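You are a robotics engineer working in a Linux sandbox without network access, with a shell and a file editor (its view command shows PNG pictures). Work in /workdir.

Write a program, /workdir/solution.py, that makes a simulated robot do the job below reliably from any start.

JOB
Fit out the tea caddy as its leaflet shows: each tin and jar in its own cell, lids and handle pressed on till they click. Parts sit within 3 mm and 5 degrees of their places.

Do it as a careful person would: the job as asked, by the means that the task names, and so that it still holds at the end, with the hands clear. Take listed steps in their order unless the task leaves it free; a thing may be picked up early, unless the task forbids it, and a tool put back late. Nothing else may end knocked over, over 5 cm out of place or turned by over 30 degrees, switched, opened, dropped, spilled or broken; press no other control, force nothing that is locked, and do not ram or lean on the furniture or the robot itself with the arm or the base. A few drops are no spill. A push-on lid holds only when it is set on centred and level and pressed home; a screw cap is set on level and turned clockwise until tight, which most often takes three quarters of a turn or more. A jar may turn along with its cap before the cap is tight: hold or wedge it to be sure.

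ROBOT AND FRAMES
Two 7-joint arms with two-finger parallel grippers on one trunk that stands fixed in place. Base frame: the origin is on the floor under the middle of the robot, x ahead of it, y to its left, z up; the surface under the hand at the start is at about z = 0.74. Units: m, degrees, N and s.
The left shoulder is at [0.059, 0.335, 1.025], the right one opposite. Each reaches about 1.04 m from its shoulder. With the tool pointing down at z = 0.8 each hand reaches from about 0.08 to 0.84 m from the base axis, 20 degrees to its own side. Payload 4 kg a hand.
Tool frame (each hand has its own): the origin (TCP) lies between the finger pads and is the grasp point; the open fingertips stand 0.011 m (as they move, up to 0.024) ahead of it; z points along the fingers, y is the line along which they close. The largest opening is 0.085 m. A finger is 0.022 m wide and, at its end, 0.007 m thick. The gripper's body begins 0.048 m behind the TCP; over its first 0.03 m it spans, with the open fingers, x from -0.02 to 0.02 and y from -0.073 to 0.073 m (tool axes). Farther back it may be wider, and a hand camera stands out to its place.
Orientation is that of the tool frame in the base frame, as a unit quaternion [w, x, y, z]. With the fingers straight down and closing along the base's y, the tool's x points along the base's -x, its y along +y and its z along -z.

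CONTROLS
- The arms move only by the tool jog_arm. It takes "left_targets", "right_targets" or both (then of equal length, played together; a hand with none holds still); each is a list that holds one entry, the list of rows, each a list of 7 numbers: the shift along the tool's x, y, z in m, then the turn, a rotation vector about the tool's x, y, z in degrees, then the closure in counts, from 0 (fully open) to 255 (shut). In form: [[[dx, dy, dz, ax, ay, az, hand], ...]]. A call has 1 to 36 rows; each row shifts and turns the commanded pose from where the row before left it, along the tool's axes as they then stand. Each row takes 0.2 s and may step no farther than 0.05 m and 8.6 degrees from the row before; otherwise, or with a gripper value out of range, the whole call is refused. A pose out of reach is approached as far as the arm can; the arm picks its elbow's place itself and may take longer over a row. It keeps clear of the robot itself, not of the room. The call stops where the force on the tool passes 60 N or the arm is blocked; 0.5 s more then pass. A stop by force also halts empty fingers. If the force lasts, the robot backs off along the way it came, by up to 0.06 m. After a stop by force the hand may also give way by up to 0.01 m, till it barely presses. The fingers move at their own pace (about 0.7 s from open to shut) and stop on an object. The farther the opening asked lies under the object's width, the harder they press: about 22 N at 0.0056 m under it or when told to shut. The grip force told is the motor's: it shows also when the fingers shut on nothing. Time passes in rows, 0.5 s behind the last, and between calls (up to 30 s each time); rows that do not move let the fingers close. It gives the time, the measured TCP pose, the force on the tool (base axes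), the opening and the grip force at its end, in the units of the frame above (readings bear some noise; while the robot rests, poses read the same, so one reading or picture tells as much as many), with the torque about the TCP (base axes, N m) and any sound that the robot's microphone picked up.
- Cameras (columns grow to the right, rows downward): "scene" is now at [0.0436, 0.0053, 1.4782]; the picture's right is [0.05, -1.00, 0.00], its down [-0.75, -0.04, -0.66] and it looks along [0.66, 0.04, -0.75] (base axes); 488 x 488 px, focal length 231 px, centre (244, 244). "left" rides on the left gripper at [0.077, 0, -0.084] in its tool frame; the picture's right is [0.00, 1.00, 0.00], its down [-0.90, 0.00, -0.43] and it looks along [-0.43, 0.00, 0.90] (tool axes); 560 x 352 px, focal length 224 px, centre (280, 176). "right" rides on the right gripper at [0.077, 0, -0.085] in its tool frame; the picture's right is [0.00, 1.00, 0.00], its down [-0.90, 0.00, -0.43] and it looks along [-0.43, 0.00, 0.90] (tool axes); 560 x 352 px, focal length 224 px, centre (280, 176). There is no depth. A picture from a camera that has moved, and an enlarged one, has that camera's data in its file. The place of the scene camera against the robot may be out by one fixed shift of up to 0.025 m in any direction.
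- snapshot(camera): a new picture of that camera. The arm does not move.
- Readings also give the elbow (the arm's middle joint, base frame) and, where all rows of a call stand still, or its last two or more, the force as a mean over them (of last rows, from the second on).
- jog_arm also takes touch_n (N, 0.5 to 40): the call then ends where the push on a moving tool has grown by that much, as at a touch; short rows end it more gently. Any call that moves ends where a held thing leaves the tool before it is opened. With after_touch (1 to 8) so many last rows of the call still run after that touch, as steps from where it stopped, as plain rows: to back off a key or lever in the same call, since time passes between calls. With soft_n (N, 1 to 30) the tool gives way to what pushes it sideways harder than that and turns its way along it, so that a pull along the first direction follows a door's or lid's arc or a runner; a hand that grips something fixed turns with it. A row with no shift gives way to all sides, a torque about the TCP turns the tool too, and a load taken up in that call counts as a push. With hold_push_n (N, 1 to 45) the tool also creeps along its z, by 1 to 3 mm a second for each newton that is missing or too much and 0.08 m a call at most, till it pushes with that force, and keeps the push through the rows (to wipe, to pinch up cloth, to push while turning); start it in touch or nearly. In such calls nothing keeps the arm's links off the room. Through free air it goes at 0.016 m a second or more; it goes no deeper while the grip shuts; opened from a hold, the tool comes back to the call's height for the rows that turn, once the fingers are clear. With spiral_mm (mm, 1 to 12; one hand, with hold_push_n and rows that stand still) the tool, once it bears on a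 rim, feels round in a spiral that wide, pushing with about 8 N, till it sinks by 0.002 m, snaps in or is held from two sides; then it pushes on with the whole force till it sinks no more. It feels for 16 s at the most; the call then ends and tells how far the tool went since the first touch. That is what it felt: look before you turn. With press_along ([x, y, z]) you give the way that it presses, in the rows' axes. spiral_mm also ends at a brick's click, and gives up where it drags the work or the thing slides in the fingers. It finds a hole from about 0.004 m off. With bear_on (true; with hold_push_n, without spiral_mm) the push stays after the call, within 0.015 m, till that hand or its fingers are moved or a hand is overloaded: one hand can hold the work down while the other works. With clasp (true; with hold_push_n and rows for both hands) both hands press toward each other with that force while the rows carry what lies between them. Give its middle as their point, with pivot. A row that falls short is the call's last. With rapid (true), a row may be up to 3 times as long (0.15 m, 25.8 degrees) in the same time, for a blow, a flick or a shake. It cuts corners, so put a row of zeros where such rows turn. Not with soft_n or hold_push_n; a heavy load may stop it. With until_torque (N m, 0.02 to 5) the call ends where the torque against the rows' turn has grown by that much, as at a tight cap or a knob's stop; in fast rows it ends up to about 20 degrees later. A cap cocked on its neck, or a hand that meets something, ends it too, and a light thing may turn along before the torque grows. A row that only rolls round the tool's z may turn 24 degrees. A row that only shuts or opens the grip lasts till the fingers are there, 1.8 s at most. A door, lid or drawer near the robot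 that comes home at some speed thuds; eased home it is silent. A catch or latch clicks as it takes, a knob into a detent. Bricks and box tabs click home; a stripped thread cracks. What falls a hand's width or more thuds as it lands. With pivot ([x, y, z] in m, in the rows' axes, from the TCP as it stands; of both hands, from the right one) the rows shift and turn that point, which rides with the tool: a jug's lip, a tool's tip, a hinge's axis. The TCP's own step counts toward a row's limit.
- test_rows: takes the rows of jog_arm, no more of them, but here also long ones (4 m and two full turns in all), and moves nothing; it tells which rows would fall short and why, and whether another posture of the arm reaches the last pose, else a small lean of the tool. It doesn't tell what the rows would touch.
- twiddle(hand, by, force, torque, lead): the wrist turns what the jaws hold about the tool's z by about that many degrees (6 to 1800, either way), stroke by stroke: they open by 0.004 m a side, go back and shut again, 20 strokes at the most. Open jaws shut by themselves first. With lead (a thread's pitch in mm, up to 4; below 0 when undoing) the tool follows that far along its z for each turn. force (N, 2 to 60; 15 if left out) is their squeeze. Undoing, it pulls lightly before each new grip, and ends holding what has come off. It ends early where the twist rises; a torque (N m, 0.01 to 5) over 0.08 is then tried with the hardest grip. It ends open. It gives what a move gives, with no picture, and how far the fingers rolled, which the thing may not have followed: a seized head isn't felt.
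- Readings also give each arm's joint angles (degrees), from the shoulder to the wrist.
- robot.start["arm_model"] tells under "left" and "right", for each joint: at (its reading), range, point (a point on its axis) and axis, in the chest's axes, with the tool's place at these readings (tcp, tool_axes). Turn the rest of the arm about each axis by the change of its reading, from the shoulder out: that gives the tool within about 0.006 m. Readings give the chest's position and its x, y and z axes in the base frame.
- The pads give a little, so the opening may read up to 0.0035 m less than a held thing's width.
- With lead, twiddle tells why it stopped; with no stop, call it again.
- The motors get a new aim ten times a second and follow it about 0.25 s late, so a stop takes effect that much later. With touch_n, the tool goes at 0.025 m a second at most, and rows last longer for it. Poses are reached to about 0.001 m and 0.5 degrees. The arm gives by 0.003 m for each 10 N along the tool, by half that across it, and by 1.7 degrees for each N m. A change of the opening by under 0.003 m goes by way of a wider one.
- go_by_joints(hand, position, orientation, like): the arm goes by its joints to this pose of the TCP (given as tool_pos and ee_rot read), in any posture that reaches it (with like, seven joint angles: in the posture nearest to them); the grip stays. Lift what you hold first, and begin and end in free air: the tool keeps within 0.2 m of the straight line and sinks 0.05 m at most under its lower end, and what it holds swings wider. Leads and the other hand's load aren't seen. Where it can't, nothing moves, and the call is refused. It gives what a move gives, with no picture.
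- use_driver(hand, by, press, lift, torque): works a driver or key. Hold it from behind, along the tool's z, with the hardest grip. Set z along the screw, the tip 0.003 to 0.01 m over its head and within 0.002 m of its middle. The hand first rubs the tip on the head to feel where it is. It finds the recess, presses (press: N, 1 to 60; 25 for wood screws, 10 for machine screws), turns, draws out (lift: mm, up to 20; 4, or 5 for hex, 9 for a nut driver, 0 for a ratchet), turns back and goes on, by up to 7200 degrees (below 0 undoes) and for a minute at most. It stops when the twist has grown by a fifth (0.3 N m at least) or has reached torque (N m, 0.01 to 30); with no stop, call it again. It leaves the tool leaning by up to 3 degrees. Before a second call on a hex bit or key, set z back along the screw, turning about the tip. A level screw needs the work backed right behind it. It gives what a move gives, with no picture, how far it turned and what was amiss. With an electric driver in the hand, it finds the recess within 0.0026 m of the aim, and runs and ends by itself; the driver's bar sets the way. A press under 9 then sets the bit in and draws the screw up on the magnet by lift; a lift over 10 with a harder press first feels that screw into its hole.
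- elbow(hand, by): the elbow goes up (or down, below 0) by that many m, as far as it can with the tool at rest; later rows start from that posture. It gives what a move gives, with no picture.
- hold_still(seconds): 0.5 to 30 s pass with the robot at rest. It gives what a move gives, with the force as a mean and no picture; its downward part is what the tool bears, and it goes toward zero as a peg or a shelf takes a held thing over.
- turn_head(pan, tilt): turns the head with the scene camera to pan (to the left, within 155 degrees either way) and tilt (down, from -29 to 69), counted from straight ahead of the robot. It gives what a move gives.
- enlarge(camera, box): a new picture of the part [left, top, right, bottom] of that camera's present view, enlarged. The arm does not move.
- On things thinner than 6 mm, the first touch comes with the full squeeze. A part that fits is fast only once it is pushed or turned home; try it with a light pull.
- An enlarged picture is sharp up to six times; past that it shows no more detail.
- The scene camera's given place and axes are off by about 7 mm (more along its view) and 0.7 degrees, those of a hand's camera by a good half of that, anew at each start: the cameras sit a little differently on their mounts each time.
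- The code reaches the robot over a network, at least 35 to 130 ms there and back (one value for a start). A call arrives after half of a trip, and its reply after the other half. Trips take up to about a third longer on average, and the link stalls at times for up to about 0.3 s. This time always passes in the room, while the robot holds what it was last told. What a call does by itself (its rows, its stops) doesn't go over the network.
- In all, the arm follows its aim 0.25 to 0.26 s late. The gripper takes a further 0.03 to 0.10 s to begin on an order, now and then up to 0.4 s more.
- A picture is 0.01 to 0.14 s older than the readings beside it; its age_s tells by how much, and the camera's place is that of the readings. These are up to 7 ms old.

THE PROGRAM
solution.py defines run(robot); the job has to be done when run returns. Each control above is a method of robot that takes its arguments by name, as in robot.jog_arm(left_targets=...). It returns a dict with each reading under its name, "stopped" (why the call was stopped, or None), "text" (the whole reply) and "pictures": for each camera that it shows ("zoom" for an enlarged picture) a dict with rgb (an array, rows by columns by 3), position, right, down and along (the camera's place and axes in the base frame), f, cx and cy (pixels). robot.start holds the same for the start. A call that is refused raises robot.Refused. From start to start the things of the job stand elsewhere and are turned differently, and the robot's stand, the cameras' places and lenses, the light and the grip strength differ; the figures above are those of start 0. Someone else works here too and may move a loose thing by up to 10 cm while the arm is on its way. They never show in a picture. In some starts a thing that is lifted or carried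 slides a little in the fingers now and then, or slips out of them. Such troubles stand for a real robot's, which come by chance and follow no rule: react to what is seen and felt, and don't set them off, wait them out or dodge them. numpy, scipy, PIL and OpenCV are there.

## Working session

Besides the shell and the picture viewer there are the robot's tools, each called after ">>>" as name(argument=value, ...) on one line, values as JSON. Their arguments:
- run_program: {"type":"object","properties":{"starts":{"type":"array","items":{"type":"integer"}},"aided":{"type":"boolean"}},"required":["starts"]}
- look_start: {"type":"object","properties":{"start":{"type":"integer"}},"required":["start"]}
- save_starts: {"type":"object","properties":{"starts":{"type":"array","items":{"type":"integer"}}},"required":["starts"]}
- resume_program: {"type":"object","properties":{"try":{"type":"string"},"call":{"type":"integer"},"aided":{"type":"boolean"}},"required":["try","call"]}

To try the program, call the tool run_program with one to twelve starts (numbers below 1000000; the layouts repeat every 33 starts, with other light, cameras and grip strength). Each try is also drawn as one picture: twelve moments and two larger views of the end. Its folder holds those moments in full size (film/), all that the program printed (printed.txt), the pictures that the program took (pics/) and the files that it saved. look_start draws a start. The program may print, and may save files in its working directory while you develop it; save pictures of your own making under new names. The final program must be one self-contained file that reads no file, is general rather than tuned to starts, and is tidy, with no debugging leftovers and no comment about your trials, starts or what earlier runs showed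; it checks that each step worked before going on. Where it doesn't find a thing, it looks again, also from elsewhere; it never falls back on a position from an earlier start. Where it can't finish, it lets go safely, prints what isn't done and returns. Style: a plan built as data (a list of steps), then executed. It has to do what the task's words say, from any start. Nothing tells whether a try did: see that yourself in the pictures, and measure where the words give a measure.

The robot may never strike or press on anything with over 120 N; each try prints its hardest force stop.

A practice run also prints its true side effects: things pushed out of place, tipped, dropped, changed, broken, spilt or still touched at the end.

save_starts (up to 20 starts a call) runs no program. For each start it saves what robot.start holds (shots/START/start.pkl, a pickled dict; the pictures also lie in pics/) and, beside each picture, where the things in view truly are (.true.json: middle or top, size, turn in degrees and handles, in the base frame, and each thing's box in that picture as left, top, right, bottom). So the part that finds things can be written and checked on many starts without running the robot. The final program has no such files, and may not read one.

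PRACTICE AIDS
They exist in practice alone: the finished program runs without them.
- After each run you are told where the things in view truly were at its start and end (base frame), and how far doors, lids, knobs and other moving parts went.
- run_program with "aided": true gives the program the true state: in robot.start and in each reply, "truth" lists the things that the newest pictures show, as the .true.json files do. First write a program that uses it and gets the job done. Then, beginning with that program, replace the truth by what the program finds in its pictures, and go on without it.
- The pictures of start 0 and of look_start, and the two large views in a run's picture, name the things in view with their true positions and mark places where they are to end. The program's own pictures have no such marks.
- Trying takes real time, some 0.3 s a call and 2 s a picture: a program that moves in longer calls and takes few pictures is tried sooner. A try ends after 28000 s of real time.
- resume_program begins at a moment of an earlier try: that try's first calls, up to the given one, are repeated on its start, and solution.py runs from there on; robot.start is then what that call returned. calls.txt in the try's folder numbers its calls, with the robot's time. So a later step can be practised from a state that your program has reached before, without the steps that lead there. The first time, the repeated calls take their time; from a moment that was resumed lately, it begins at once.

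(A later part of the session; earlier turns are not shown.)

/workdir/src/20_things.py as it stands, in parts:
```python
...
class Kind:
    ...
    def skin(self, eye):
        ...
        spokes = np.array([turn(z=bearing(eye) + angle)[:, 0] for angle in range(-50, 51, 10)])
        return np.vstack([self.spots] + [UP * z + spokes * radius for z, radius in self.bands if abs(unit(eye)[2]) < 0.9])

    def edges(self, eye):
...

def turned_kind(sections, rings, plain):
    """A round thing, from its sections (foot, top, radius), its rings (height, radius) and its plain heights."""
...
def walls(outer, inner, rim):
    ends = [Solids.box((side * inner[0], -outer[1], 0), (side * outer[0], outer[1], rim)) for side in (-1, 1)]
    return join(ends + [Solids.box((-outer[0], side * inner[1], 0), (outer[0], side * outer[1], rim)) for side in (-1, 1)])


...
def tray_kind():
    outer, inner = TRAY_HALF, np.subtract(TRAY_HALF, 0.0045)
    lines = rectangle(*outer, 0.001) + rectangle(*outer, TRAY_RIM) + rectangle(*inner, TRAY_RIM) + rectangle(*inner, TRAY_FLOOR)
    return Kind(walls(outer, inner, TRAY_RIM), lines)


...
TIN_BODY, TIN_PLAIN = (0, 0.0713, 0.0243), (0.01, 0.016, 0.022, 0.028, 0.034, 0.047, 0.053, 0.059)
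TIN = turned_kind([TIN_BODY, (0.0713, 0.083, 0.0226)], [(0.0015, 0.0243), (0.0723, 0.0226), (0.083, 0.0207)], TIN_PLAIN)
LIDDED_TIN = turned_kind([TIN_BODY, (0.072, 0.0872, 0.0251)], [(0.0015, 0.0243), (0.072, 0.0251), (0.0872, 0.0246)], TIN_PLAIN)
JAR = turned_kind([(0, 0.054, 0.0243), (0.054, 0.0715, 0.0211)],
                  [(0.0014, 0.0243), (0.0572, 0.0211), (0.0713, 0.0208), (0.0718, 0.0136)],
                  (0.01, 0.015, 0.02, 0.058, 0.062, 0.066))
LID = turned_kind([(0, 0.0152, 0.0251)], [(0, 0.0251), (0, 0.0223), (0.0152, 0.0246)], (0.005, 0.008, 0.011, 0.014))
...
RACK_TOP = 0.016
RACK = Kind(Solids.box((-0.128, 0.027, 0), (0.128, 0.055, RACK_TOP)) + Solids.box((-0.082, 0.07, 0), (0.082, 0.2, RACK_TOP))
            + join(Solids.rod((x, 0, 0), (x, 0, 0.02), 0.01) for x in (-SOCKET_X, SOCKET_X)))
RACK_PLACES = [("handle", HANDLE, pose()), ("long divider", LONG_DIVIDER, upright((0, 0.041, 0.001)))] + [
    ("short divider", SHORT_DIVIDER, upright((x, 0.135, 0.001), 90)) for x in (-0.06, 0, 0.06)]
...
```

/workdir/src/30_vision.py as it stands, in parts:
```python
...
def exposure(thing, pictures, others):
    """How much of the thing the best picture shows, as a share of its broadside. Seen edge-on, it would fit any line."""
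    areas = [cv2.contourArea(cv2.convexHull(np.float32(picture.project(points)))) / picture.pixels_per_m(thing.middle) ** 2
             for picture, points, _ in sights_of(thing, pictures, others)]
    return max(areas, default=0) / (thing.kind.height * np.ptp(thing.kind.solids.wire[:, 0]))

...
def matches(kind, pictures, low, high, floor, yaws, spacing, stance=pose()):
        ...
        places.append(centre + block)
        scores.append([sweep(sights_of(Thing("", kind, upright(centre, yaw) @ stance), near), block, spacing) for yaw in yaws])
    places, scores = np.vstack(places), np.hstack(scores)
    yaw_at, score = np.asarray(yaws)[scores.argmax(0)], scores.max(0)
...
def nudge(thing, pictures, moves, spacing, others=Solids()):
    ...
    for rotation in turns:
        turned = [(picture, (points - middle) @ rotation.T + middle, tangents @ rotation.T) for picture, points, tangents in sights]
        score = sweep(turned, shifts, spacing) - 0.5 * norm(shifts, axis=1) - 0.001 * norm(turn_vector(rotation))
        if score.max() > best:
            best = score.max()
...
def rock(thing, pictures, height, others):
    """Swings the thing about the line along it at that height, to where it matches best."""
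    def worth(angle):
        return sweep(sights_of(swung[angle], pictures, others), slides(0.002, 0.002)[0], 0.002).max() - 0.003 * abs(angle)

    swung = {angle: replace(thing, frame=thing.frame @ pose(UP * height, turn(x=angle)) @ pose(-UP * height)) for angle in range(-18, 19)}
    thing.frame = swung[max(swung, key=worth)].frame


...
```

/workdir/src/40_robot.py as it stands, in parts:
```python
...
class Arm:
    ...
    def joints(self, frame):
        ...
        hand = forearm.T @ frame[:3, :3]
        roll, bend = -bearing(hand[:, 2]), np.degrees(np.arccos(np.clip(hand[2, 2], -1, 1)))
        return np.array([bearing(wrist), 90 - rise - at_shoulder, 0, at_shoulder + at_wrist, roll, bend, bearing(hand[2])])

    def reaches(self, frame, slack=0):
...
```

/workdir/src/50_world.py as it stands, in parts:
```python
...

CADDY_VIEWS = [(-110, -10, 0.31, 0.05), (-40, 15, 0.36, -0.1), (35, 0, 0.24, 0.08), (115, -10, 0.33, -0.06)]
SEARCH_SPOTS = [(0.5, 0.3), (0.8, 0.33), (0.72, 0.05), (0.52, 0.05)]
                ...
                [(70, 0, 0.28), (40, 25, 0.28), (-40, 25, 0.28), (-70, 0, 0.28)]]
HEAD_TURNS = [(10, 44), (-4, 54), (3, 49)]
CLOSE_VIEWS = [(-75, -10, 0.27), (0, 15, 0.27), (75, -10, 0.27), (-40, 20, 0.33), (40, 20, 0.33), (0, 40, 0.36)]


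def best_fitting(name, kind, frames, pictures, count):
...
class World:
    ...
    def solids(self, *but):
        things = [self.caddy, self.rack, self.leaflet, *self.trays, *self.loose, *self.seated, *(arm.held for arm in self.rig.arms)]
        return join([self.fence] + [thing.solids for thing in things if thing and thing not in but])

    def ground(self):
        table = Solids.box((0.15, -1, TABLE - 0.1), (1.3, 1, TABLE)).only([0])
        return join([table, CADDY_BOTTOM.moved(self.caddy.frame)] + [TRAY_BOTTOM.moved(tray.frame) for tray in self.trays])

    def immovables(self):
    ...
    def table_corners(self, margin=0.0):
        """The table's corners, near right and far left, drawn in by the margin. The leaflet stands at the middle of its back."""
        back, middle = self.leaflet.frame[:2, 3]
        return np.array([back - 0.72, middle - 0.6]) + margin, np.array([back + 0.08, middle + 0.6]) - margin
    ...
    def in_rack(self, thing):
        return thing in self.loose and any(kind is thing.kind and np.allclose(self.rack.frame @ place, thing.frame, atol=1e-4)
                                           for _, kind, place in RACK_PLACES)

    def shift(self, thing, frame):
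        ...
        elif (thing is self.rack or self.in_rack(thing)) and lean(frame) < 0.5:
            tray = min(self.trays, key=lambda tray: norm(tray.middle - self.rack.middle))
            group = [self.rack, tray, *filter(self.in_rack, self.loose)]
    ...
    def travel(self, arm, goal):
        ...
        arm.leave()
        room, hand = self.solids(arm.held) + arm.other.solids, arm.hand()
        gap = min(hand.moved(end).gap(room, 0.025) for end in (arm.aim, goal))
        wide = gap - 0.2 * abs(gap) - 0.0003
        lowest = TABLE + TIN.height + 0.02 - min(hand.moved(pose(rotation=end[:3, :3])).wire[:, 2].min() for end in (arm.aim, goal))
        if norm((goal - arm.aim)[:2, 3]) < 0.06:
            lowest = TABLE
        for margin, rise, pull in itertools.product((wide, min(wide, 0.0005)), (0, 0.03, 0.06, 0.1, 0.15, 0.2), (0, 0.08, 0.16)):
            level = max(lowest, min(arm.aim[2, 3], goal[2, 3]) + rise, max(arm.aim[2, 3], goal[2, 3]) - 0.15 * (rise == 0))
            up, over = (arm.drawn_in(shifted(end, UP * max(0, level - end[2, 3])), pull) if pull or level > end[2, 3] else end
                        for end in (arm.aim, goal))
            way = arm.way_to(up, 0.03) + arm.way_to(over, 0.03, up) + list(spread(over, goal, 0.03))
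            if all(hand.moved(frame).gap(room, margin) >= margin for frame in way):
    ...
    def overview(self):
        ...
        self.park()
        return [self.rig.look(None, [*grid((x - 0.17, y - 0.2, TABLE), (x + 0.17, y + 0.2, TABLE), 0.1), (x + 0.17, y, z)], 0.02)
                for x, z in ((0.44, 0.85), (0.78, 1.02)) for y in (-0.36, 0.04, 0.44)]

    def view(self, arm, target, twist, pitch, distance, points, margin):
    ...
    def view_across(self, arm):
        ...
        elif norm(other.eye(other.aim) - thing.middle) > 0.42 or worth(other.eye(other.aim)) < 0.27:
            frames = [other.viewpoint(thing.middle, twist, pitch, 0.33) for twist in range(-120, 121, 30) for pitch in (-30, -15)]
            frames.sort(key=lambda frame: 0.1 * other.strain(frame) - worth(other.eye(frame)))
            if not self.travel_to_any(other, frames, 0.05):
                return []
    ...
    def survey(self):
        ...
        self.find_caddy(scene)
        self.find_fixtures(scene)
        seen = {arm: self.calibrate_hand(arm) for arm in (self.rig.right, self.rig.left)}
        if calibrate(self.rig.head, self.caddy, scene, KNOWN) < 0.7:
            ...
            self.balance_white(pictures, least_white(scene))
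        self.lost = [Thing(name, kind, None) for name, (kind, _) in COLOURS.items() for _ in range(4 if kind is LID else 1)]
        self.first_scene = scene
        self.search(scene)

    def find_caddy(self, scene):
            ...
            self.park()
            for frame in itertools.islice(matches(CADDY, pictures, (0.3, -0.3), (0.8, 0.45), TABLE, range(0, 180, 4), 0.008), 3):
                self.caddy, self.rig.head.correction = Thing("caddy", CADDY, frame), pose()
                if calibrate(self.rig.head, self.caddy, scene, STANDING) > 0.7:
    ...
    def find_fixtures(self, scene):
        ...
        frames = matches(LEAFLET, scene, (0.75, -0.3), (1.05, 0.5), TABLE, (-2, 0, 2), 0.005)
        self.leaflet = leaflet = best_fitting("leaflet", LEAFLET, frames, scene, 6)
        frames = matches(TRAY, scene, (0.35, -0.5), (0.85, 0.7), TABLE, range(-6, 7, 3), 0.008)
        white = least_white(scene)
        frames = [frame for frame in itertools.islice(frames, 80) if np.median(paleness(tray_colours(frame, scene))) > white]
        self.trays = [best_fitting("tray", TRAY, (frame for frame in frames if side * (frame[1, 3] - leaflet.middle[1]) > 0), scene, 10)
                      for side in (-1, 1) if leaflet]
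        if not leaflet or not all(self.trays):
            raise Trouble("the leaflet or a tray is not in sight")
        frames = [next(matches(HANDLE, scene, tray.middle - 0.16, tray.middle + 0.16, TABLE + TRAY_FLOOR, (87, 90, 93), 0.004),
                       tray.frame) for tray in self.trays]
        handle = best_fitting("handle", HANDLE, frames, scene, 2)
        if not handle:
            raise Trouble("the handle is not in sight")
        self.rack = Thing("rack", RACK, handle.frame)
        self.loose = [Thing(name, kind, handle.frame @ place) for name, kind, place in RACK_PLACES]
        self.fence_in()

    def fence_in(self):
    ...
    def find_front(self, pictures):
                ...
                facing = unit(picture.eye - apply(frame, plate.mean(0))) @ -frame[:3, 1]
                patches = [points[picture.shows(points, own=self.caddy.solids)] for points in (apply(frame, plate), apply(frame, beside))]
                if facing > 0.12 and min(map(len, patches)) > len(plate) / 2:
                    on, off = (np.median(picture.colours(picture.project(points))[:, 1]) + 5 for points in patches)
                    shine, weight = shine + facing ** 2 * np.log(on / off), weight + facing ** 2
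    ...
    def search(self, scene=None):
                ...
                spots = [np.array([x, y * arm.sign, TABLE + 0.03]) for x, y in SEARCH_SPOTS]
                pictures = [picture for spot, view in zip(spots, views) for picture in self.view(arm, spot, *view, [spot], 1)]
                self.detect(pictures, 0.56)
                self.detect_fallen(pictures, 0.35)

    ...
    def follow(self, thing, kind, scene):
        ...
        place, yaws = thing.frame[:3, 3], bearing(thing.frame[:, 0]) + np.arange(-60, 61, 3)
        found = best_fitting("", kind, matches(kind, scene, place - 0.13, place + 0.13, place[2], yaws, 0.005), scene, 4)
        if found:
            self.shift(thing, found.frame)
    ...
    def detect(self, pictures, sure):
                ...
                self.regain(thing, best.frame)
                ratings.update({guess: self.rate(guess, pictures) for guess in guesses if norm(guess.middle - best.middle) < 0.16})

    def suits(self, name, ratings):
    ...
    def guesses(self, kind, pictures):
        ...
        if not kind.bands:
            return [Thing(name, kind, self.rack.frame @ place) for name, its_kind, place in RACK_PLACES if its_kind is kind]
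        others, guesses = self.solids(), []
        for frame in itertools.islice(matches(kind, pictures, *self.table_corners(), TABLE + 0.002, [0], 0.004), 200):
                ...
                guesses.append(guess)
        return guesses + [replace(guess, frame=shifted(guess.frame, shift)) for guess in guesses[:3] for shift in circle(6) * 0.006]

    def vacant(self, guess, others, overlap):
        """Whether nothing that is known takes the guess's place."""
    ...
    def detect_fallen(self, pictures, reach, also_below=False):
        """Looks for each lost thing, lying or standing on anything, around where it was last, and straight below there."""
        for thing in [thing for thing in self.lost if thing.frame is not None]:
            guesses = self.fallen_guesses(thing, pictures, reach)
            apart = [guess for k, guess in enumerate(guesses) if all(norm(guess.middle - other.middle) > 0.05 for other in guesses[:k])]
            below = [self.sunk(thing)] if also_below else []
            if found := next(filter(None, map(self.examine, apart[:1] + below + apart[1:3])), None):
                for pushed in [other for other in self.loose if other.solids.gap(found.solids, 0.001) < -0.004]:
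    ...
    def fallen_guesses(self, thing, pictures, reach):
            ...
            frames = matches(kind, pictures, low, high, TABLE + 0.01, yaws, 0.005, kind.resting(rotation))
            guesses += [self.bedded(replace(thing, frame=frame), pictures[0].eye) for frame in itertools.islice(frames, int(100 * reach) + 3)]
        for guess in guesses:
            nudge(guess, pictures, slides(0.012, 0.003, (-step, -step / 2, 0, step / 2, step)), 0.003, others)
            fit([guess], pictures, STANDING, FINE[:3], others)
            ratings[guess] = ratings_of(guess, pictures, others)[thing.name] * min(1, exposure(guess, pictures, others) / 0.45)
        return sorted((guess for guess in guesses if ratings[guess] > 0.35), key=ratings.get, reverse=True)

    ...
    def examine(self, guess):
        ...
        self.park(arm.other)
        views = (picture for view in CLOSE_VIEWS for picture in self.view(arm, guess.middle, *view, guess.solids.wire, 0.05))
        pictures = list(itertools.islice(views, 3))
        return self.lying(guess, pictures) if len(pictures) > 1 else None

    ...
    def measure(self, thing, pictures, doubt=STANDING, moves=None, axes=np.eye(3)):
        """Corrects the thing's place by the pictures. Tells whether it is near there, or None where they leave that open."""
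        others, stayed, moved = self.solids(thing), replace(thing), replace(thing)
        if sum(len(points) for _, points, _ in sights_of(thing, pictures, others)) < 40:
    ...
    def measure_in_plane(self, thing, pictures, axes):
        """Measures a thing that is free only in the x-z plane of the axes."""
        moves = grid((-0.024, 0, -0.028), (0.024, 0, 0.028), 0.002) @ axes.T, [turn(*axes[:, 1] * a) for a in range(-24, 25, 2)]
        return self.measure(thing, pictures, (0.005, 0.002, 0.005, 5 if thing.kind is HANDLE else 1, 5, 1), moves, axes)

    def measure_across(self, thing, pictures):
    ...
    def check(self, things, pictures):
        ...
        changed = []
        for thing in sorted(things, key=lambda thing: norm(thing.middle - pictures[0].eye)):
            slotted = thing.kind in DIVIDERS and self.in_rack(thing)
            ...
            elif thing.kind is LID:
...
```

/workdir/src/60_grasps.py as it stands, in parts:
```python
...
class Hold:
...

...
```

View /workdir/v/a.png

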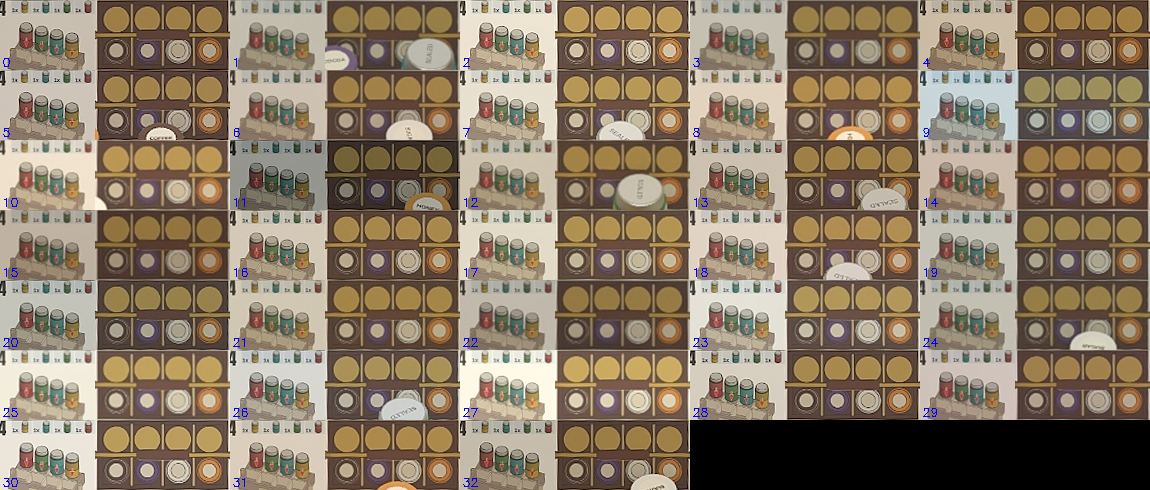

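```bash
cd /workdir; cat src/*.py > /tmp/final.py; python -m pyflakes /tmp/final.py 2>&1 | head -3; awk 'length>120' /tmp/final.py | wc -l; python - <<'E'
import ast,re,collections
s=open('/tmp/final.py').read(); t=ast.parse(s)
names=collections.Counter(re.findall(r'[A-Za-z_]\w*',s))
for n in ast.walk(t):
    if isinstance(n,(ast.FunctionDef,ast.ClassDef)) and names[n.name]<2: print('unused def',n.name)
    if isinstance(n,ast.Name) and isinstance(n.ctx,ast.Store) and names[n.id]<2: print('unused name',n.id,n.lineno)
    if isinstance(n,ast.Attribute) and isinstance(n.ctx,ast.Store) and names[n.attr]<2: print('unused attr',n.attr)
    if isinstance(n,ast.FunctionDef):
        used={m.id for m in ast.walk(n) if isinstance(m,ast.Name) and isinstance(m.ctx,ast.Load)}
        for a in n.args.args:
            if a.arg not in used and a.arg!='self': print('unused arg',n.name,a.arg)
        if n.args.args and n.args.args[0].arg=='self' and 'self' not in used: print('no self',n.name)
        for m in ast.walk(n):
            if isinstance(m,ast.Name) and isinstance(m.ctx,ast.Store) and m.id not in used and m.id!='_': print('unused local',n.name,m.id)
E
grep -n '' src/*.py | awk -F: '{l=$0; sub(/^[^:]*:[^:]*:/,"",l); if (length(l)>120) print substr($1,5,2) ":" $2 ":" length(l)}' | tr '\n' ' '
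```

```text
python3.13: No module named pyflakes
61
unused def __add__
no self close_on
unused def __str__
20:42:122 20:89:123 20:129:128 20:149:127 20:157:124 30:239:121 30:240:123 30:258:127 30:274:132 30:284:122 30:286:138 40:97:123 50:66:132 50:71:123 50:77:129 50:87:126 50:120:132 50:123:129 50:124:123 50:125:126 50:156:129 50:189:130 50:221:124 50:231:129 50:253:125 50:254:136 50:258:127 50:284:138 50:318:126 50:333:121 50:351:131 50:362:124 50:369:132 50:387:123 50:390:136 50:405:142 50:409:127 50:432:125 50:454:125 50:477:128 50:499:123 60:44:121 60:77:126 60:81:145 60:86:126 60:123:121 60:146:126 60:158:123 60:161:131 60:163:128 60:183:139 60:228:141 60:237:123 60:239:127 65:33:136 65:38:151 65:50:140 65:52:129 70:79:124 70:184:125 70:192:122 
```

```bash
cd /workdir; cat > /tmp/wrap.py <<'E'
import sys; sys.path.insert(0,'/workdir')
from sub import sub
f='src/20_things.py'
sub(f,'''        return np.vstack([self.spots] + [UP * z + spokes * radius for z, radius in self.bands if abs(unit(eye)[2]) < 0.9])
''','''        bands = self.bands if abs(unit(eye)[2]) < 0.9 else []
        return np.vstack([self.spots] + [UP * z + spokes * radius for z, radius in bands])
''')
sub(f,'''    return join(ends + [Solids.box((-outer[0], side * inner[1], 0), (outer[0], side * outer[1], rim)) for side in (-1, 1)])
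''','''    sides = [Solids.box((-outer[0], side * inner[1], 0), (outer[0], side * outer[1], rim)) for side in (-1, 1)]
    return join(ends + sides)
''')
sub(f,'''    lines = rectangle(*outer, 0.001) + rectangle(*outer, TRAY_RIM) + rectangle(*inner, TRAY_RIM) + rectangle(*inner, TRAY_FLOOR)
''','''    lines = rectangle(*outer, 0.001) + rectangle(*outer, TRAY_RIM)
    lines += rectangle(*inner, TRAY_RIM) + rectangle(*inner, TRAY_FLOOR)
''')
sub(f,'''TIN = turned_kind([TIN_BODY, (0.0713, 0.083, 0.0226)], [(0.0015, 0.0243), (0.0723, 0.0226), (0.083, 0.0207)], TIN_PLAIN)
LIDDED_TIN = turned_kind([TIN_BODY, (0.072, 0.0872, 0.0251)], [(0.0015, 0.0243), (0.072, 0.0251), (0.0872, 0.0246)], TIN_PLAIN)
''','''TIN = turned_kind([TIN_BODY, (0.0713, 0.083, 0.0226)],
                  [(0.0015, 0.0243), (0.0723, 0.0226), (0.083, 0.0207)], TIN_PLAIN)
LIDDED_TIN = turned_kind([TIN_BODY, (0.072, 0.0872, 0.0251)],
                         [(0.0015, 0.0243), (0.072, 0.0251), (0.0872, 0.0246)], TIN_PLAIN)
''')
sub(f,'''RACK = Kind(Solids.box((-0.128, 0.027, 0), (0.128, 0.055, RACK_TOP)) + Solids.box((-0.082, 0.07, 0), (0.082, 0.2, RACK_TOP))
''','''RACK = Kind(Solids.box((-0.128, 0.027, 0), (0.128, 0.055, RACK_TOP))
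            + Solids.box((-0.082, 0.07, 0), (0.082, 0.2, RACK_TOP))
''')
f='src/30_vision.py'
sub(f,'''    """How much of the thing the best picture shows, as a share of its broadside. Seen edge-on, it would fit any line."""
    areas = [cv2.contourArea(cv2.convexHull(np.float32(picture.project(points)))) / picture.pixels_per_m(thing.middle) ** 2
             for picture, points, _ in sights_of(thing, pictures, others)]
''','''    """How much of the thing the best picture shows, as a share of its broadside. Seen edge-on, it fits any line."""
    areas = [cv2.contourArea(cv2.convexHull(np.float32(picture.project(points))))
             / picture.pixels_per_m(thing.middle) ** 2 for picture, points, _ in sights_of(thing, pictures, others)]
''')
sub(f,'''        scores.append([sweep(sights_of(Thing("", kind, upright(centre, yaw) @ stance), near), block, spacing) for yaw in yaws])
''','''        things = (Thing("", kind, upright(centre, yaw) @ stance) for yaw in yaws)
        scores.append([sweep(sights_of(thing, near), block, spacing) for thing in things])
''')
sub(f,'''        turned = [(picture, (points - middle) @ rotation.T + middle, tangents @ rotation.T) for picture, points, tangents in sights]
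''','''        turned = [(picture, (points - middle) @ rotation.T + middle, tangents @ rotation.T)
                  for picture, points, tangents in sights]
''')
sub(f,'''    def worth(angle):
        return sweep(sights_of(swung[angle], pictures, others), slides(0.002, 0.002)[0], 0.002).max() - 0.003 * abs(angle)

    swung = {angle: replace(thing, frame=thing.frame @ pose(UP * height, turn(x=angle)) @ pose(-UP * height)) for angle in range(-18, 19)}
    thing.frame = swung[max(swung, key=worth)].frame
''','''    def swung(angle):
        return replace(thing, frame=thing.frame @ pose(UP * height, turn(x=angle)) @ pose(-UP * height))

    def worth(angle):
        sights = sights_of(swung(angle), pictures, others)
        return sweep(sights, slides(0.002, 0.002)[0], 0.002).max() - 0.003 * abs(angle)

    thing.frame = swung(max(range(-18, 19), key=worth)).frame
''')
f='src/40_robot.py'
sub(f,'''        roll, bend = -bearing(hand[:, 2]), np.degrees(np.arccos(np.clip(hand[2, 2], -1, 1)))
        return np.array([bearing(wrist), 90 - rise - at_shoulder, 0, at_shoulder + at_wrist, roll, bend, bearing(hand[2])])
''','''        roll, bend, twist = -bearing(hand[:, 2]), np.degrees(np.arccos(np.clip(hand[2, 2], -1, 1))), bearing(hand[2])
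        return np.array([bearing(wrist), 90 - rise - at_shoulder, 0, at_shoulder + at_wrist, roll, bend, twist])
''')
f='src/50_world.py'
sub(f,'''        things = [self.caddy, self.rack, self.leaflet, *self.trays, *self.loose, *self.seated, *(arm.held for arm in self.rig.arms)]
''','''        things = [self.caddy, self.rack, self.leaflet, *self.trays, *self.loose, *self.seated]
        things += [arm.held for arm in self.rig.arms]
''')
sub(f,'''        return join([table, CADDY_BOTTOM.moved(self.caddy.frame)] + [TRAY_BOTTOM.moved(tray.frame) for tray in self.trays])
''','''        trays = [TRAY_BOTTOM.moved(tray.frame) for tray in self.trays]
        return join([table, CADDY_BOTTOM.moved(self.caddy.frame), *trays])
''')
sub(f,'''        """The table's corners, near right and far left, drawn in by the margin. The leaflet stands at the middle of its back."""
''','''        """The table's near right and far left corners, drawn in by the margin. The leaflet marks its far middle."""
''')
sub(f,'''        return thing in self.loose and any(kind is thing.kind and np.allclose(self.rack.frame @ place, thing.frame, atol=1e-4)
                                           for _, kind, place in RACK_PLACES)
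''','''        places = (self.rack.frame @ place for _, kind, place in RACK_PLACES if kind is thing.kind)
        return thing in self.loose and any(np.allclose(place, thing.frame, atol=1e-4) for place in places)
''')
sub(f,'''        room, hand = self.solids(arm.held) + arm.other.solids, arm.hand()
        gap = min(hand.moved(end).gap(room, 0.025) for end in (arm.aim, goal))
        wide = gap - 0.2 * abs(gap) - 0.0003
        lowest = TABLE + TIN.height + 0.02 - min(hand.moved(pose(rotation=end[:3, :3])).wire[:, 2].min() for end in (arm.aim, goal))
        if norm((goal - arm.aim)[:2, 3]) < 0.06:
            lowest = TABLE
        for margin, rise, pull in itertools.product((wide, min(wide, 0.0005)), (0, 0.03, 0.06, 0.1, 0.15, 0.2), (0, 0.08, 0.16)):
            level = max(lowest, min(arm.aim[2, 3], goal[2, 3]) + rise, max(arm.aim[2, 3], goal[2, 3]) - 0.15 * (rise == 0))
            up, over = (arm.drawn_in(shifted(end, UP * max(0, level - end[2, 3])), pull) if pull or level > end[2, 3] else end
                        for end in (arm.aim, goal))
''','''        room, hand, ends = self.solids(arm.held) + arm.other.solids, arm.hand(), (arm.aim, goal)
        gap = min(hand.moved(end).gap(room, 0.025) for end in ends)
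        wide = gap - 0.2 * abs(gap) - 0.0003
        hang = -min(hand.moved(pose(rotation=end[:3, :3])).wire[:, 2].min() for end in ends)
        lowest = TABLE if norm((goal - arm.aim)[:2, 3]) < 0.06 else TABLE + TIN.height + 0.02 + hang
        lower, higher = sorted(end[2, 3] for end in ends)
        for margin, rise, pull in itertools.product((wide, min(wide, 0.0005)), RISES, PULLS):
            level = max(lowest, lower + rise, higher - 0.15 * (rise == 0))
            up, over = (arm.drawn_in(shifted(end, UP * max(0, level - end[2, 3])), pull)
                        if pull or level > end[2, 3] else end for end in ends)
''')
sub(f,'''CADDY_VIEWS = [(-110''','''# A way across is tried at these heights over its lower end, and drawn in toward the shoulder by these lengths.
RISES, PULLS = (0, 0.03, 0.06, 0.1, 0.15, 0.2), (0, 0.08, 0.16)
# A hand's view is (twist, pitch, distance); those of the caddy also tell how far to aim beside its middle.
CADDY_VIEWS = [(-110''')
sub(f,'''HEAD_TURNS = [(10, 44), (-4, 54), (3, 49)]
CLOSE_VIEWS = [(-75, -10, 0.27), (0, 15, 0.27), (75, -10, 0.27), (-40, 20, 0.33), (40, 20, 0.33), (0, 40, 0.36)]
''','''CLOSE_VIEWS = [(-75, -10, 0.27), (0, 15, 0.27), (75, -10, 0.27), (-40, 20, 0.33), (40, 20, 0.33), (0, 40, 0.36)]
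HEAD_TURNS = [(10, 44), (-4, 54), (3, 49)]
''')
sub(f,'''        return [self.rig.look(None, [*grid((x - 0.17, y - 0.2, TABLE), (x + 0.17, y + 0.2, TABLE), 0.1), (x + 0.17, y, z)], 0.02)
                for x, z in ((0.44, 0.85), (0.78, 1.02)) for y in (-0.36, 0.04, 0.44)]
''','''        patches = ([*grid((x - 0.17, y - 0.2, TABLE), (x + 0.17, y + 0.2, TABLE), 0.1), (x + 0.17, y, top)]
                   for x, top in ((0.44, 0.85), (0.78, 1.02)) for y in (-0.36, 0.04, 0.44))
        return [self.rig.look(None, patch, 0.02) for patch in patches]
''')
sub(f,'''            frames = [other.viewpoint(thing.middle, twist, pitch, 0.33) for twist in range(-120, 121, 30) for pitch in (-30, -15)]
''','''            frames = [other.viewpoint(thing.middle, twist, pitch, 0.33)
                      for twist in range(-120, 121, 30) for pitch in (-30, -15)]
''')
sub(f,'''        self.lost = [Thing(name, kind, None) for name, (kind, _) in COLOURS.items() for _ in range(4 if kind is LID else 1)]
''','''        self.lost = [Thing(name, kind, None) for name, (kind, _) in COLOURS.items()
                     for _ in range(4 if kind is LID else 1)]
''')
sub(f,'''            for frame in itertools.islice(matches(CADDY, pictures, (0.3, -0.3), (0.8, 0.45), TABLE, range(0, 180, 4), 0.008), 3):
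''','''            frames = matches(CADDY, pictures, (0.3, -0.3), (0.8, 0.45), TABLE, range(0, 180, 4), 0.008)
            for frame in itertools.islice(frames, 3):
''')
sub(f,'''        self.find_fixtures(scene)
        seen = {arm''','''        self.find_fixtures(scene)
        seen = {arm''')
sub(f,'''        self.leaflet = leaflet = best_fitting("leaflet", LEAFLET, frames, scene, 6)
        frames = matches(TRAY, scene, (0.35, -0.5), (0.85, 0.7), TABLE, range(-6, 7, 3), 0.008)
        white = least_white(scene)
        frames = [frame for frame in itertools.islice(frames, 80) if np.median(paleness(tray_colours(frame, scene))) > white]
        self.trays = [best_fitting("tray", TRAY, (frame for frame in frames if side * (frame[1, 3] - leaflet.middle[1]) > 0), scene, 10)
                      for side in (-1, 1) if leaflet]
        if not leaflet or not all(self.trays):
            raise Trouble("the leaflet or a tray is not in sight")
        frames = [next(matches(HANDLE, scene, tray.middle - 0.16, tray.middle + 0.16, TABLE + TRAY_FLOOR, (87, 90, 93), 0.004),
                       tray.frame) for tray in self.trays]
        handle = best_fitting("handle", HANDLE, frames, scene, 2)
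        if not handle:
            raise Trouble("the handle is not in sight")
        self.rack = Thing("rack", RACK, handle.frame)
        self.loose = [Thing(name, kind, handle.frame @ place) for name, kind, place in RACK_PLACES]
        self.fence_in()
''','''        self.leaflet = best_fitting("leaflet", LEAFLET, frames, scene, 6)
        if not self.leaflet:
            raise Trouble("the leaflet is not in sight")
        self.find_trays(scene)
        self.find_rack(scene)
        self.fence_in()

    def find_trays(self, scene):
        """One white tray on each side of the leaflet."""
        frames = itertools.islice(matches(TRAY, scene, (0.35, -0.5), (0.85, 0.7), TABLE, range(-6, 7, 3), 0.008), 80)
        white, middle = least_white(scene), self.leaflet.middle[1]
        frames = [frame for frame in frames if np.median(paleness(tray_colours(frame, scene))) > white]
        trays = [best_fitting("tray", TRAY, (frame for frame in frames if side * (frame[1, 3] - middle) > 0), scene, 10)
                 for side in (-1, 1)]
        if not all(trays):
            raise Trouble("a tray is not in sight")
        self.trays = trays

    def find_rack(self, scene):
        """The rack is known by the handle that stands in it."""
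        frames = []
        for tray in self.trays:
            low, high = tray.middle - 0.16, tray.middle + 0.16
            frames += itertools.islice(matches(HANDLE, scene, low, high, TABLE + TRAY_FLOOR, (87, 90, 93), 0.004), 1)
        handle = best_fitting("handle", HANDLE, frames, scene, 2)
        if not handle:
            raise Trouble("the handle is not in sight")
        self.rack = Thing("rack", RACK, handle.frame)
        self.loose = [Thing(name, kind, handle.frame @ place) for name, kind, place in RACK_PLACES]
''')
sub(f,'''                patches = [points[picture.shows(points, own=self.caddy.solids)] for points in (apply(frame, plate), apply(frame, beside))]
''','''                patches = [points[picture.shows(points, own=self.caddy.solids)]
                           for points in (apply(frame, plate), apply(frame, beside))]
''')
sub(f,'''                pictures = [picture for spot, view in zip(spots, views) for picture in self.view(arm, spot, *view, [spot], 1)]
''','''                pictures = [picture for spot, view in zip(spots, views)
                            for picture in self.view(arm, spot, *view, [spot], 1)]
''')
sub(f,'''        found = best_fitting("", kind, matches(kind, scene, place - 0.13, place + 0.13, place[2], yaws, 0.005), scene, 4)
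''','''        frames = matches(kind, scene, place - 0.13, place + 0.13, place[2], yaws, 0.005)
        found = best_fitting("", kind, frames, scene, 4)
''')
sub(f,'''                ratings.update({guess: self.rate(guess, pictures) for guess in guesses if norm(guess.middle - best.middle) < 0.16})
''','''                near = [guess for guess in guesses if norm(guess.middle - best.middle) < 0.16]
                ratings.update({guess: self.rate(guess, pictures) for guess in near})
''')
sub(f,'''            return [Thing(name, kind, self.rack.frame @ place) for name, its_kind, place in RACK_PLACES if its_kind is kind]
''','''            return [Thing(name, kind, self.rack.frame @ place) for name, its, place in RACK_PLACES if its is kind]
''')
sub(f,'''        return guesses + [replace(guess, frame=shifted(guess.frame, shift)) for guess in guesses[:3] for shift in circle(6) * 0.006]
''','''        return guesses + [replace(guess, frame=shifted(guess.frame, shift))
                          for guess in guesses[:3] for shift in circle(6) * 0.006]
''')
sub(f,'''        """Looks for each lost thing, lying or standing on anything, around where it was last, and straight below there."""
''','''        """Looks for each lost thing, lying or standing on anything, around where it was last or straight below."""
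''')
sub(f,'''            apart = [guess for k, guess in enumerate(guesses) if all(norm(guess.middle - other.middle) > 0.05 for other in guesses[:k])]
''','''            apart = [guess for k, guess in enumerate(guesses)
                     if all(norm(guess.middle - other.middle) > 0.05 for other in guesses[:k])]
''')
sub(f,'''            guesses += [self.bedded(replace(thing, frame=frame), pictures[0].eye) for frame in itertools.islice(frames, int(100 * reach) + 3)]
''','''            guesses += [self.bedded(replace(thing, frame=frame), pictures[0].eye)
                        for frame in itertools.islice(frames, int(100 * reach) + 3)]
''')
sub(f,'''            ratings[guess] = ratings_of(guess, pictures, others)[thing.name] * min(1, exposure(guess, pictures, others) / 0.45)
''','''            shown = min(1, exposure(guess, pictures, others) / 0.45)
            ratings[guess] = ratings_of(guess, pictures, others)[thing.name] * shown
''')
sub(f,'''        views = (picture for view in CLOSE_VIEWS for picture in self.view(arm, guess.middle, *view, guess.solids.wire, 0.05))
        pictures = list(itertools.islice(views, 3))
''','''        views = (self.view(arm, guess.middle, *view, guess.solids.wire, 0.05) for view in CLOSE_VIEWS)
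        pictures = list(itertools.islice(itertools.chain.from_iterable(views), 3))
''')
sub(f,'''        """Corrects the thing's place by the pictures. Tells whether it is near there, or None where they leave that open."""
''','''        """Corrects the thing's place by the pictures. Tells whether it is near there; None where that is left open."""
''')
sub(f,'''        moves = grid((-0.024, 0, -0.028), (0.024, 0, 0.028), 0.002) @ axes.T, [turn(*axes[:, 1] * a) for a in range(-24, 25, 2)]
        return self.measure(thing, pictures, (0.005, 0.002, 0.005, 5 if thing.kind is HANDLE else 1, 5, 1), moves, axes)
''','''        shifts = grid((-0.024, 0, -0.028), (0.024, 0, 0.028), 0.002) @ axes.T
        turns = [turn(*axes[:, 1] * angle) for angle in range(-24, 25, 2)]
        doubt = (0.005, 0.002, 0.005, 5 if thing.kind is HANDLE else 1, 5, 1)
        return self.measure(thing, pictures, doubt, (shifts, turns), axes)
''')
sub(f,'''                as_known, other_way = (evidence(lid, pictures, self.solids(thing)) for lid in (thing, thing.turned_over()))
                if other_way > as_known + 14:
                    thing.frame = thing.turned_over().frame
''','''                over, others = thing.turned_over(), self.solids(thing)
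                if evidence(over, pictures, others) > evidence(thing, pictures, others) + 14:
                    thing.frame = over.frame
''')
f='src/60_grasps.py'
sub(f,'''    """Holds at a height and at places along the part, with the fingers leaning. Height and depth may go by the pitch."""
''','''    """Holds at a height and at places along the part, with leaning fingers. Height and depth may go by the pitch."""
''')
s=open(f).read(); a=s.index("# Each kind's first holds"); b=s.index("def cheapest")
s=s[:a]+'''# Each kind's first holds are for a part that stands; the further ones are for one that has fallen.
SHORT_DIVIDER_HOLDS = (holds(0.0045, 0.022, tips_at(0.021), PITCHES)
                       + holds(0.0396, 0.054, 0.02, LEANS, SIDEWAYS, (-0.044, -0.032, 0.032, 0.044),
                               tips_under(0.0014)))
LONG_DIVIDER_HOLDS = (holds(0.0045, 0.018, tips_at(0.021), PITCHES + (52, 56, 62), places=(0, -0.0295, 0.0295))
                      + holds(0.0045, 0.018, tips_at(0.024), LEANS, places=(-0.105, 0.105), dislike=20)
                      + holds(0.0396, 0.052, 0.02, LEANS + (45, 56), SIDEWAYS, (-0.08, -0.04, -0.02, 0.02, 0.04, 0.08),
                              tips_under(0.0014)))
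LID_HOLDS = holds(0.0503, 0.065, tips_at(0.003), STEEP) + holds(0.0503, 0.065, tips_at(0.0122), (135, -135, 120, -120))
HANDLE_HOLDS = (holds(0.0196, 0.04, HANDLE_BAR, (0, 12, -12, 24, -24), (0, 10, -10, 20, -20), depth=0.01)
                + holds(0.0196, 0.04, HANDLE_BAR, LEANS, SIDEWAYS, (-0.032, 0.032), tips_under(0.007))
                + holds(0.0196, 0.03, HANDLE_BAR, (0,), ASLANT, (-0.032, 0.032), 0.0035, dislike=5))

HANDLING = {
    SHORT_DIVIDER: Handling(SHORT_DIVIDER_HOLDS, HALF_TURN, 0.032, 7),
    LONG_DIVIDER: Handling(LONG_DIVIDER_HOLDS, HALF_TURN, 0.04, 7),
    TIN: Handling(holds(0.0483, 0.063, tips_at(0.051), STEEP) + LYING_BARREL, ROUND, 0.04, 5),
    LIDDED_TIN: Handling(holds(0.0503, 0.065, tips_at(0.075), STEEP) + LYING_BARREL, ROUND, 0.04, 5),
    JAR: Handling(holds(0.0425, 0.057, tips_at(0.0575), STEEP) + LYING_BARREL, ROUND, 0.04, 5),
    LID: Handling(LID_HOLDS, ROUND, 0.011, 14, clicks=True),
    HANDLE: Handling(HANDLE_HOLDS, HALF_TURN, HANDLE_PIN, 25, clicks=True),
}


'''+s[b:]; open(f,'w').write(s)
sub(f,'''    """Each of picking, placing, relaying and passing gives the best grasp of its sort for an arm and a hold, or None."""
''','''    """Picking, placing, relaying and passing each give the best grasp of that sort for an arm and a hold, or None."""
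''')
sub(f,'''        best = None
        for hold, arm in itertools.product(sorted(HANDLING[thing.kind].holds, key=lambda hold: hold.cost), arms or self.arms):
''','''        best = None
        for hold, arm in itertools.product(by_cost(HANDLING[thing.kind].holds), self.arms):
''')
sub(f,'def choose(self, thing, *uses, arms=None):','def choose(self, thing, *uses):')
sub(f,'''def cheapest(grasps):''','''def by_cost(choices):
    return sorted(choices, key=lambda choice: choice.cost)


def cheapest(grasps):''')
sub(f,'''        for taken in sorted(handling.holds, key=lambda hold: hold.cost):''','''        for taken in by_cost(handling.holds):''')
sub(f,'''            tool = frame @ upright(hold.pinch * (np.cos(np.radians(yaw)), 0, 1)) @ pose(rotation=turn(*skew) @ turn(z=yaw))
            tool = tool @ pose(-hold.pinch) @ inv(hold.frame)
''','''            pinch = hold.pinch * (np.cos(np.radians(yaw)), 0, 1)
            tool = frame @ pose(pinch, turn(*skew) @ turn(z=yaw)) @ pose(-hold.pinch) @ inv(hold.frame)
''')
sub(f,'''            aside = [(UP * 0.024, UP * 0.024 + side * tool[:3, 1], UP * 0.05 + 1.5 * side * tool[:3, 1]) for side in (-0.04, 0.04)]
            for exit in [(UP * 0.03, UP * 0.06)] + aside * tight:
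                way_in, way_out = [backed(tool, length) for length in (0, 0.02, 0.04)], [shifted(tool, shift) for shift in exit]
                if tool[2, 2] < -0.2 and all(arm.reaches(stop, slack) for stop in (tool, way_in[-1], way_out[-1])):
                    needs = [(gripper(hold.opening), way_in), (gripper(hold.width), way_out)]
                    options.append((Grasp(cost + len(exit) / 2, arm, hold, tool, exit), needs))
''','''            aside = [(UP * 0.024, UP * 0.024 + side * tool[:3, 1], UP * 0.05 + 1.5 * side * tool[:3, 1])
                     for side in (-0.04, 0.04) if tight]
            way_in = [backed(tool, length) for length in (0, 0.02, 0.04)]
            for shifts in [(UP * 0.03, UP * 0.06)] + aside:
                way_out = [shifted(tool, shift) for shift in shifts]
                if tool[2, 2] < -0.2 and all(arm.reaches(stop, slack) for stop in (tool, way_in[-1], way_out[-1])):
                    needs = [(gripper(hold.opening), way_in), (gripper(hold.width), way_out)]
                    options.append((Grasp(cost + len(shifts) / 2, arm, hold, tool, shifts), needs))
''')
sub(f,'''    exit: tuple = ()    # the shifts by which a picked thing is drawn out
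    taker: object = None    # the grasp''','''    shifts: tuple = ()      # by which a picked thing is drawn out
    taker: object = None    # the grasp''')
sub(f,'''    tool: np.ndarray    # the tool's pose''','''    tool: np.ndarray        # the tool's pose''')
sub(f,'''    frame: np.ndarray   # the part's frame in the tool frame
    pinch: np.ndarray   # the point midway between the pads' contacts, in the part's frame
    width: float        # the opening that the gripper reads on it
    opening: float      # the opening with which the fingers come to it
    depth: float        # how far''','''    frame: np.ndarray       # the part's frame in the tool frame
    pinch: np.ndarray       # the point midway between the pads' contacts, in the part's frame
    width: float            # the opening that the gripper reads on it
    opening: float          # the opening with which the fingers come to it
    depth: float            # how far''')
sub(f,'''        frames = [upright((*point, world.floor(point)), yaw) @ stance for point in grid(*world.table_corners(0.135), 0.04) for yaw in yaws]
''','''        points = grid(*world.table_corners(0.135), 0.04)
        frames = [upright((*point, world.floor(point)), yaw) @ stance for point in points for yaw in yaws]
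''')
sub(f,'''                    best = cheapest([best, self.meeting(arm, thing, hold, Grasp(taken.cost + (0.012 - gap) * 400, arm.other, taken, taker))])
''','''                    grasp = Grasp(taken.cost + (0.012 - gap) * 400, arm.other, taken, taker)
                    best = cheapest([best, self.meeting(arm, thing, hold, grasp)])
''')
sub(f,'''        axes = np.array([np.cross(between, apart) * arm.sign, apart * arm.sign, between])
''','''        axes = np.array([np.cross(between, apart) * arm.sign, apart * arm.sign, between])
        axes[0] *= np.linalg.det(axes)
''')
sub(f,'''            give = pose(place, turn(z=yaw) @ turn(y=-lean_out) @ FINGERS_DOWN @ (axes * [[np.linalg.det(axes)], [1], [1]]))
            take = give @ taker.tool
            if all(one.reaches(backed(tool, length)) for one, tool in ((arm, give), (arm.other, take)) for length in (0, 0.1)):
''','''            give = pose(place, turn(z=yaw) @ turn(y=-lean_out) @ FINGERS_DOWN @ axes)
            take = give @ taker.tool
            if all(arm.reaches(backed(give, way)) and arm.other.reaches(backed(take, way)) for way in (0, 0.1)):
''')
f='src/65_hands.py'
sub(f,'grasp.exit','grasp.shifts')
sub(f,'''        things = sorted((thing for thing in self.world.loose if thing.name == part), key=lambda thing: norm(thing.middle - goal[:3, 3]))
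''','''        things = nearest_first((thing for thing in self.world.loose if thing.name == part), goal[:3, 3])
''')
sub(f,'''        for thing in things:
            neighbours = [other for other in self.world.loose if not other.flat and other.name != part and other.solids.gap(thing.solids, 0.07) < 0.07]
            for other in sorted(neighbours, key=lambda other: norm(other.middle - thing.middle)):
''','''        others = [other for other in self.world.loose if not other.flat and other.name != part]
        for thing in things:
            neighbours = [other for other in others if other.solids.gap(thing.solids, 0.07) < 0.07]
            for other in nearest_first(neighbours, thing.middle):
''')
sub(f,'''        near = [other for other in world.loose if norm(other.middle - thing.middle) < 0.17 and (other is thing or not world.in_rack(other))]
''','''        near = [other for other in world.loose
                if other is thing or (norm(other.middle - thing.middle) < 0.17 and not world.in_rack(other))]
''')
sub(f,'''        grasp = self.planner.picking(arm, thing, thing.frame, hold) or self.planner.picking(arm, thing, thing.frame, hold, SLACK)
''','''        grasp = (self.planner.picking(arm, thing, thing.frame, hold)
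                 or self.planner.picking(arm, thing, thing.frame, hold, SLACK))
''')
sub(f,'''    def close_on(self, arm, thing, hold, tool):''','''    @staticmethod
    def close_on(arm, thing, hold, tool):''')
sub('src/20_things.py','''def turned_kind(''','''def nearest_first(things, point):
    return sorted(things, key=lambda thing: norm(thing.middle - point))


def turned_kind(''')
sub('src/50_world.py','''sorted(things, key=lambda thing: norm(thing.middle - pictures[0].eye))''','''nearest_first(things, pictures[0].eye)''')
sub('src/50_world.py','''min(self.trays, key=lambda tray: norm(tray.middle - self.rack.middle))''','''nearest_first(self.trays, self.rack.middle)[0]''')
f='src/70_steps.py'
sub(f,'''        for arm, action in itertools.product(self.rig.arms, (self.handler.abandon, self.handler.let_down, self.world.park)):
''','''        actions = (self.handler.abandon, self.handler.let_down, self.world.park)
        for arm, action in itertools.product(self.rig.arms, actions):
''')
sub(f,'''        """How far the step's part is seen off its place, in shares of what is allowed; as a list, empty where it is gone."""
''','''        """How far the step's part is off its place, in shares of what is allowed; as a list, empty if it is gone."""
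''')
sub(f,'''            miss = (thing.frame - goal)[:3, 3] / (OFF_CENTRE if self.pending() and self.attempts[step] < 4 else OFF_PLACE)
''','''            allowed = OFF_CENTRE if self.pending() and self.attempts[step] < 4 else OFF_PLACE
            miss = (thing.frame - goal)[:3, 3] / allowed
''')
E
python /tmp/wrap.py; cat src/*.py | awk 'length>120'; sed -i 's/def co(self,arm,thing,hold,tool)/def co(self,arm,thing,hold,tool)/; s/_co(self,arm,thing,replace/_co(arm,thing,replace/' t30.py; grep -n "close_on\|\.exit\|arms=" dev/*.py t4[2-9].py | cut -c1-140
cat > t57.py <<'E'
# replay a recorded run through the present source; all calls have to come out the same
from lib import *
class Same(Replay):
    worst=0
    def __getattr__(s,name):
        g=Replay.__getattr__(s,name)
        def f(**kw):
            r=g(**kw); k=s.c[s.n][2]
            for a in kw:
                if not isinstance(kw[a],str):
                    if np.shape(kw[a])!=np.shape(k.get(a)): raise Done(f'shape differs at {s.n} {a}')
                    d=np.abs(np.array(kw[a],float)-np.array(k[a],float)).max(); s.worst=max(s.worst,d)
                    if d>1e-3: raise Done(f'differs at {s.n} {name} {a} {d}')
            return r
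        return f
for d in sys.argv[1:]:
    r=Same(d)
    try: run(r); print(d,'same',r.n,len(r.c)-1,r.worst)
    except Done as e: print(d,e)
E
(python t57.py runs/027_start110 runs/027_start113 > /tmp/a.txt 2>&1 &); python t57.py runs/027_start114 runs/027_start115 | grep -v "sit well"; sleep 15; grep -v "sit well" /tmp/a.txt
```

```text
dev/rec.py:77:    st=dict(world={k:freeze(v) for k,v in vars(f.world).items() if k not in('rig','head_turns','first_scene')},cams=[(c.correc
cocoa: the cocoa slipped out of the hand
The caddy is fitted out.
runs/027_start114 same 709 709 0
green tea: the green tea is not as it was
The caddy is fitted out.
runs/027_start115 same 689 689 0
short divider: the short divider slipped out of the hand
handle: the handle slipped out of the hand
The caddy is fitted out.
runs/027_start110 same 805 805 0
black tea: the black tea is not as it was
The caddy is fitted out.
runs/027_start113 same 686 686 0
```

```bash
cd /workdir; cp -r src old/src_028; cat dev/drop.py dev/_cfg.py
```

```text
# ---- development: let parts fall on purpose
DROP_PARTS=None; DROP_ROWS=(5,24); DROP_SHARE=1.0; SKIP=()
_rng=None; _due={}; _dropped=set(); _cur=[None]
_targets=Arm.targets; _follow=Arm.follow; _pick=Handler.pick
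def pick(self,thing,grasp):
    global _rng
    if _rng is None: _rng=np.random.default_rng(int(abs(self.rig.robot.start['right_tool_pos'][0])*1e4)+int(self.world.caddy.frame[0,3]*1e6))
    _pick(self,thing,grasp); _due.clear()
    if _cur[0] not in _dropped and (DROP_PARTS is None or _cur[0] in DROP_PARTS) and _rng.random()<DROP_SHARE:
        _due[grasp.arm]=int(_rng.integers(*DROP_ROWS))
Handler.pick=pick
def follow(self,way,**o):
    self._inject=None
    if self in _due and self.held and not o and len(way)<=37:
        n=len(way)-1
        if _due[self]<n:
            k=_due.pop(self); _dropped.add(_cur[0]); log('   DROP',self.held.name,'foot',(way[k]@self.hold.frame)[:3,3]*1000)
            cut=way[:k+4]; cut=cut+[cut[-1]]*(k+4-len(cut)); self._inject=k
            self.rig.call('jog_arm',**self.targets(cut)); self._inject=None; self.aim=self.pose
            return _follow(self,[self.aim]*2)
        _due[self]-=n
    elif o: _due.pop(self,None)
    return _follow(self,way,**o)
def targets(self,way):
    t=_targets(self,way); k=getattr(self,'_inject',None)
    if k is not None:
        for row in t[self.side+'_targets'][0][k:]: row[6]=int(np.interp(self.hold.width+.012,[0,0.0185,0.049,0.0686,FULL_OPENING],[255,200,110,50,0]))
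    return t
Arm.follow=follow; Arm.targets=targets
def _run(robot):
    f=Fitter(robot); attempts=f.attempts; troubled=False; failed=[]
    for k in SKIP: f.done[PLAN[k]]=None
    while f.pending():
        step=f.pending()[0]; k=_cur[0]=PLAN.index(step); attempts[step]+=1
        if attempts[step]>5 or (step.onto and f.base(step) is f.world.caddy):
            log('!! GIVE UP',k,step); failed.append(k); f.done[step]=None
            if not f.world.first_scene: break
            try:
                f.withdraw()
                if any(a.held for a in f.rig.arms): break
            except Exception: log(_tb.format_exc())
            f.world.lost.clear(); continue
        try:
            if not f.world.first_scene: f.world.survey()
            elif troubled: f.recover()
            troubled=False; f.carry_out(step)
        except Trouble as t: print(f'{step}: {t}'); troubled=True
    f.withdraw(); print('FAILED',failed)
DROP_SHARE=0.4; DROP_ROWS=(3,13)
```

```bash
cd /workdir; echo 'DROP_SHARE=0.35; DROP_ROWS=(3,13)' > dev/_cfg.py; ./mk.sh dev/drop.py dev/_cfg.py; tail -2 solution.py
```

```text
    f.withdraw(); print('FAILED',failed)
DROP_SHARE=0.35; DROP_ROWS=(3,13)
```

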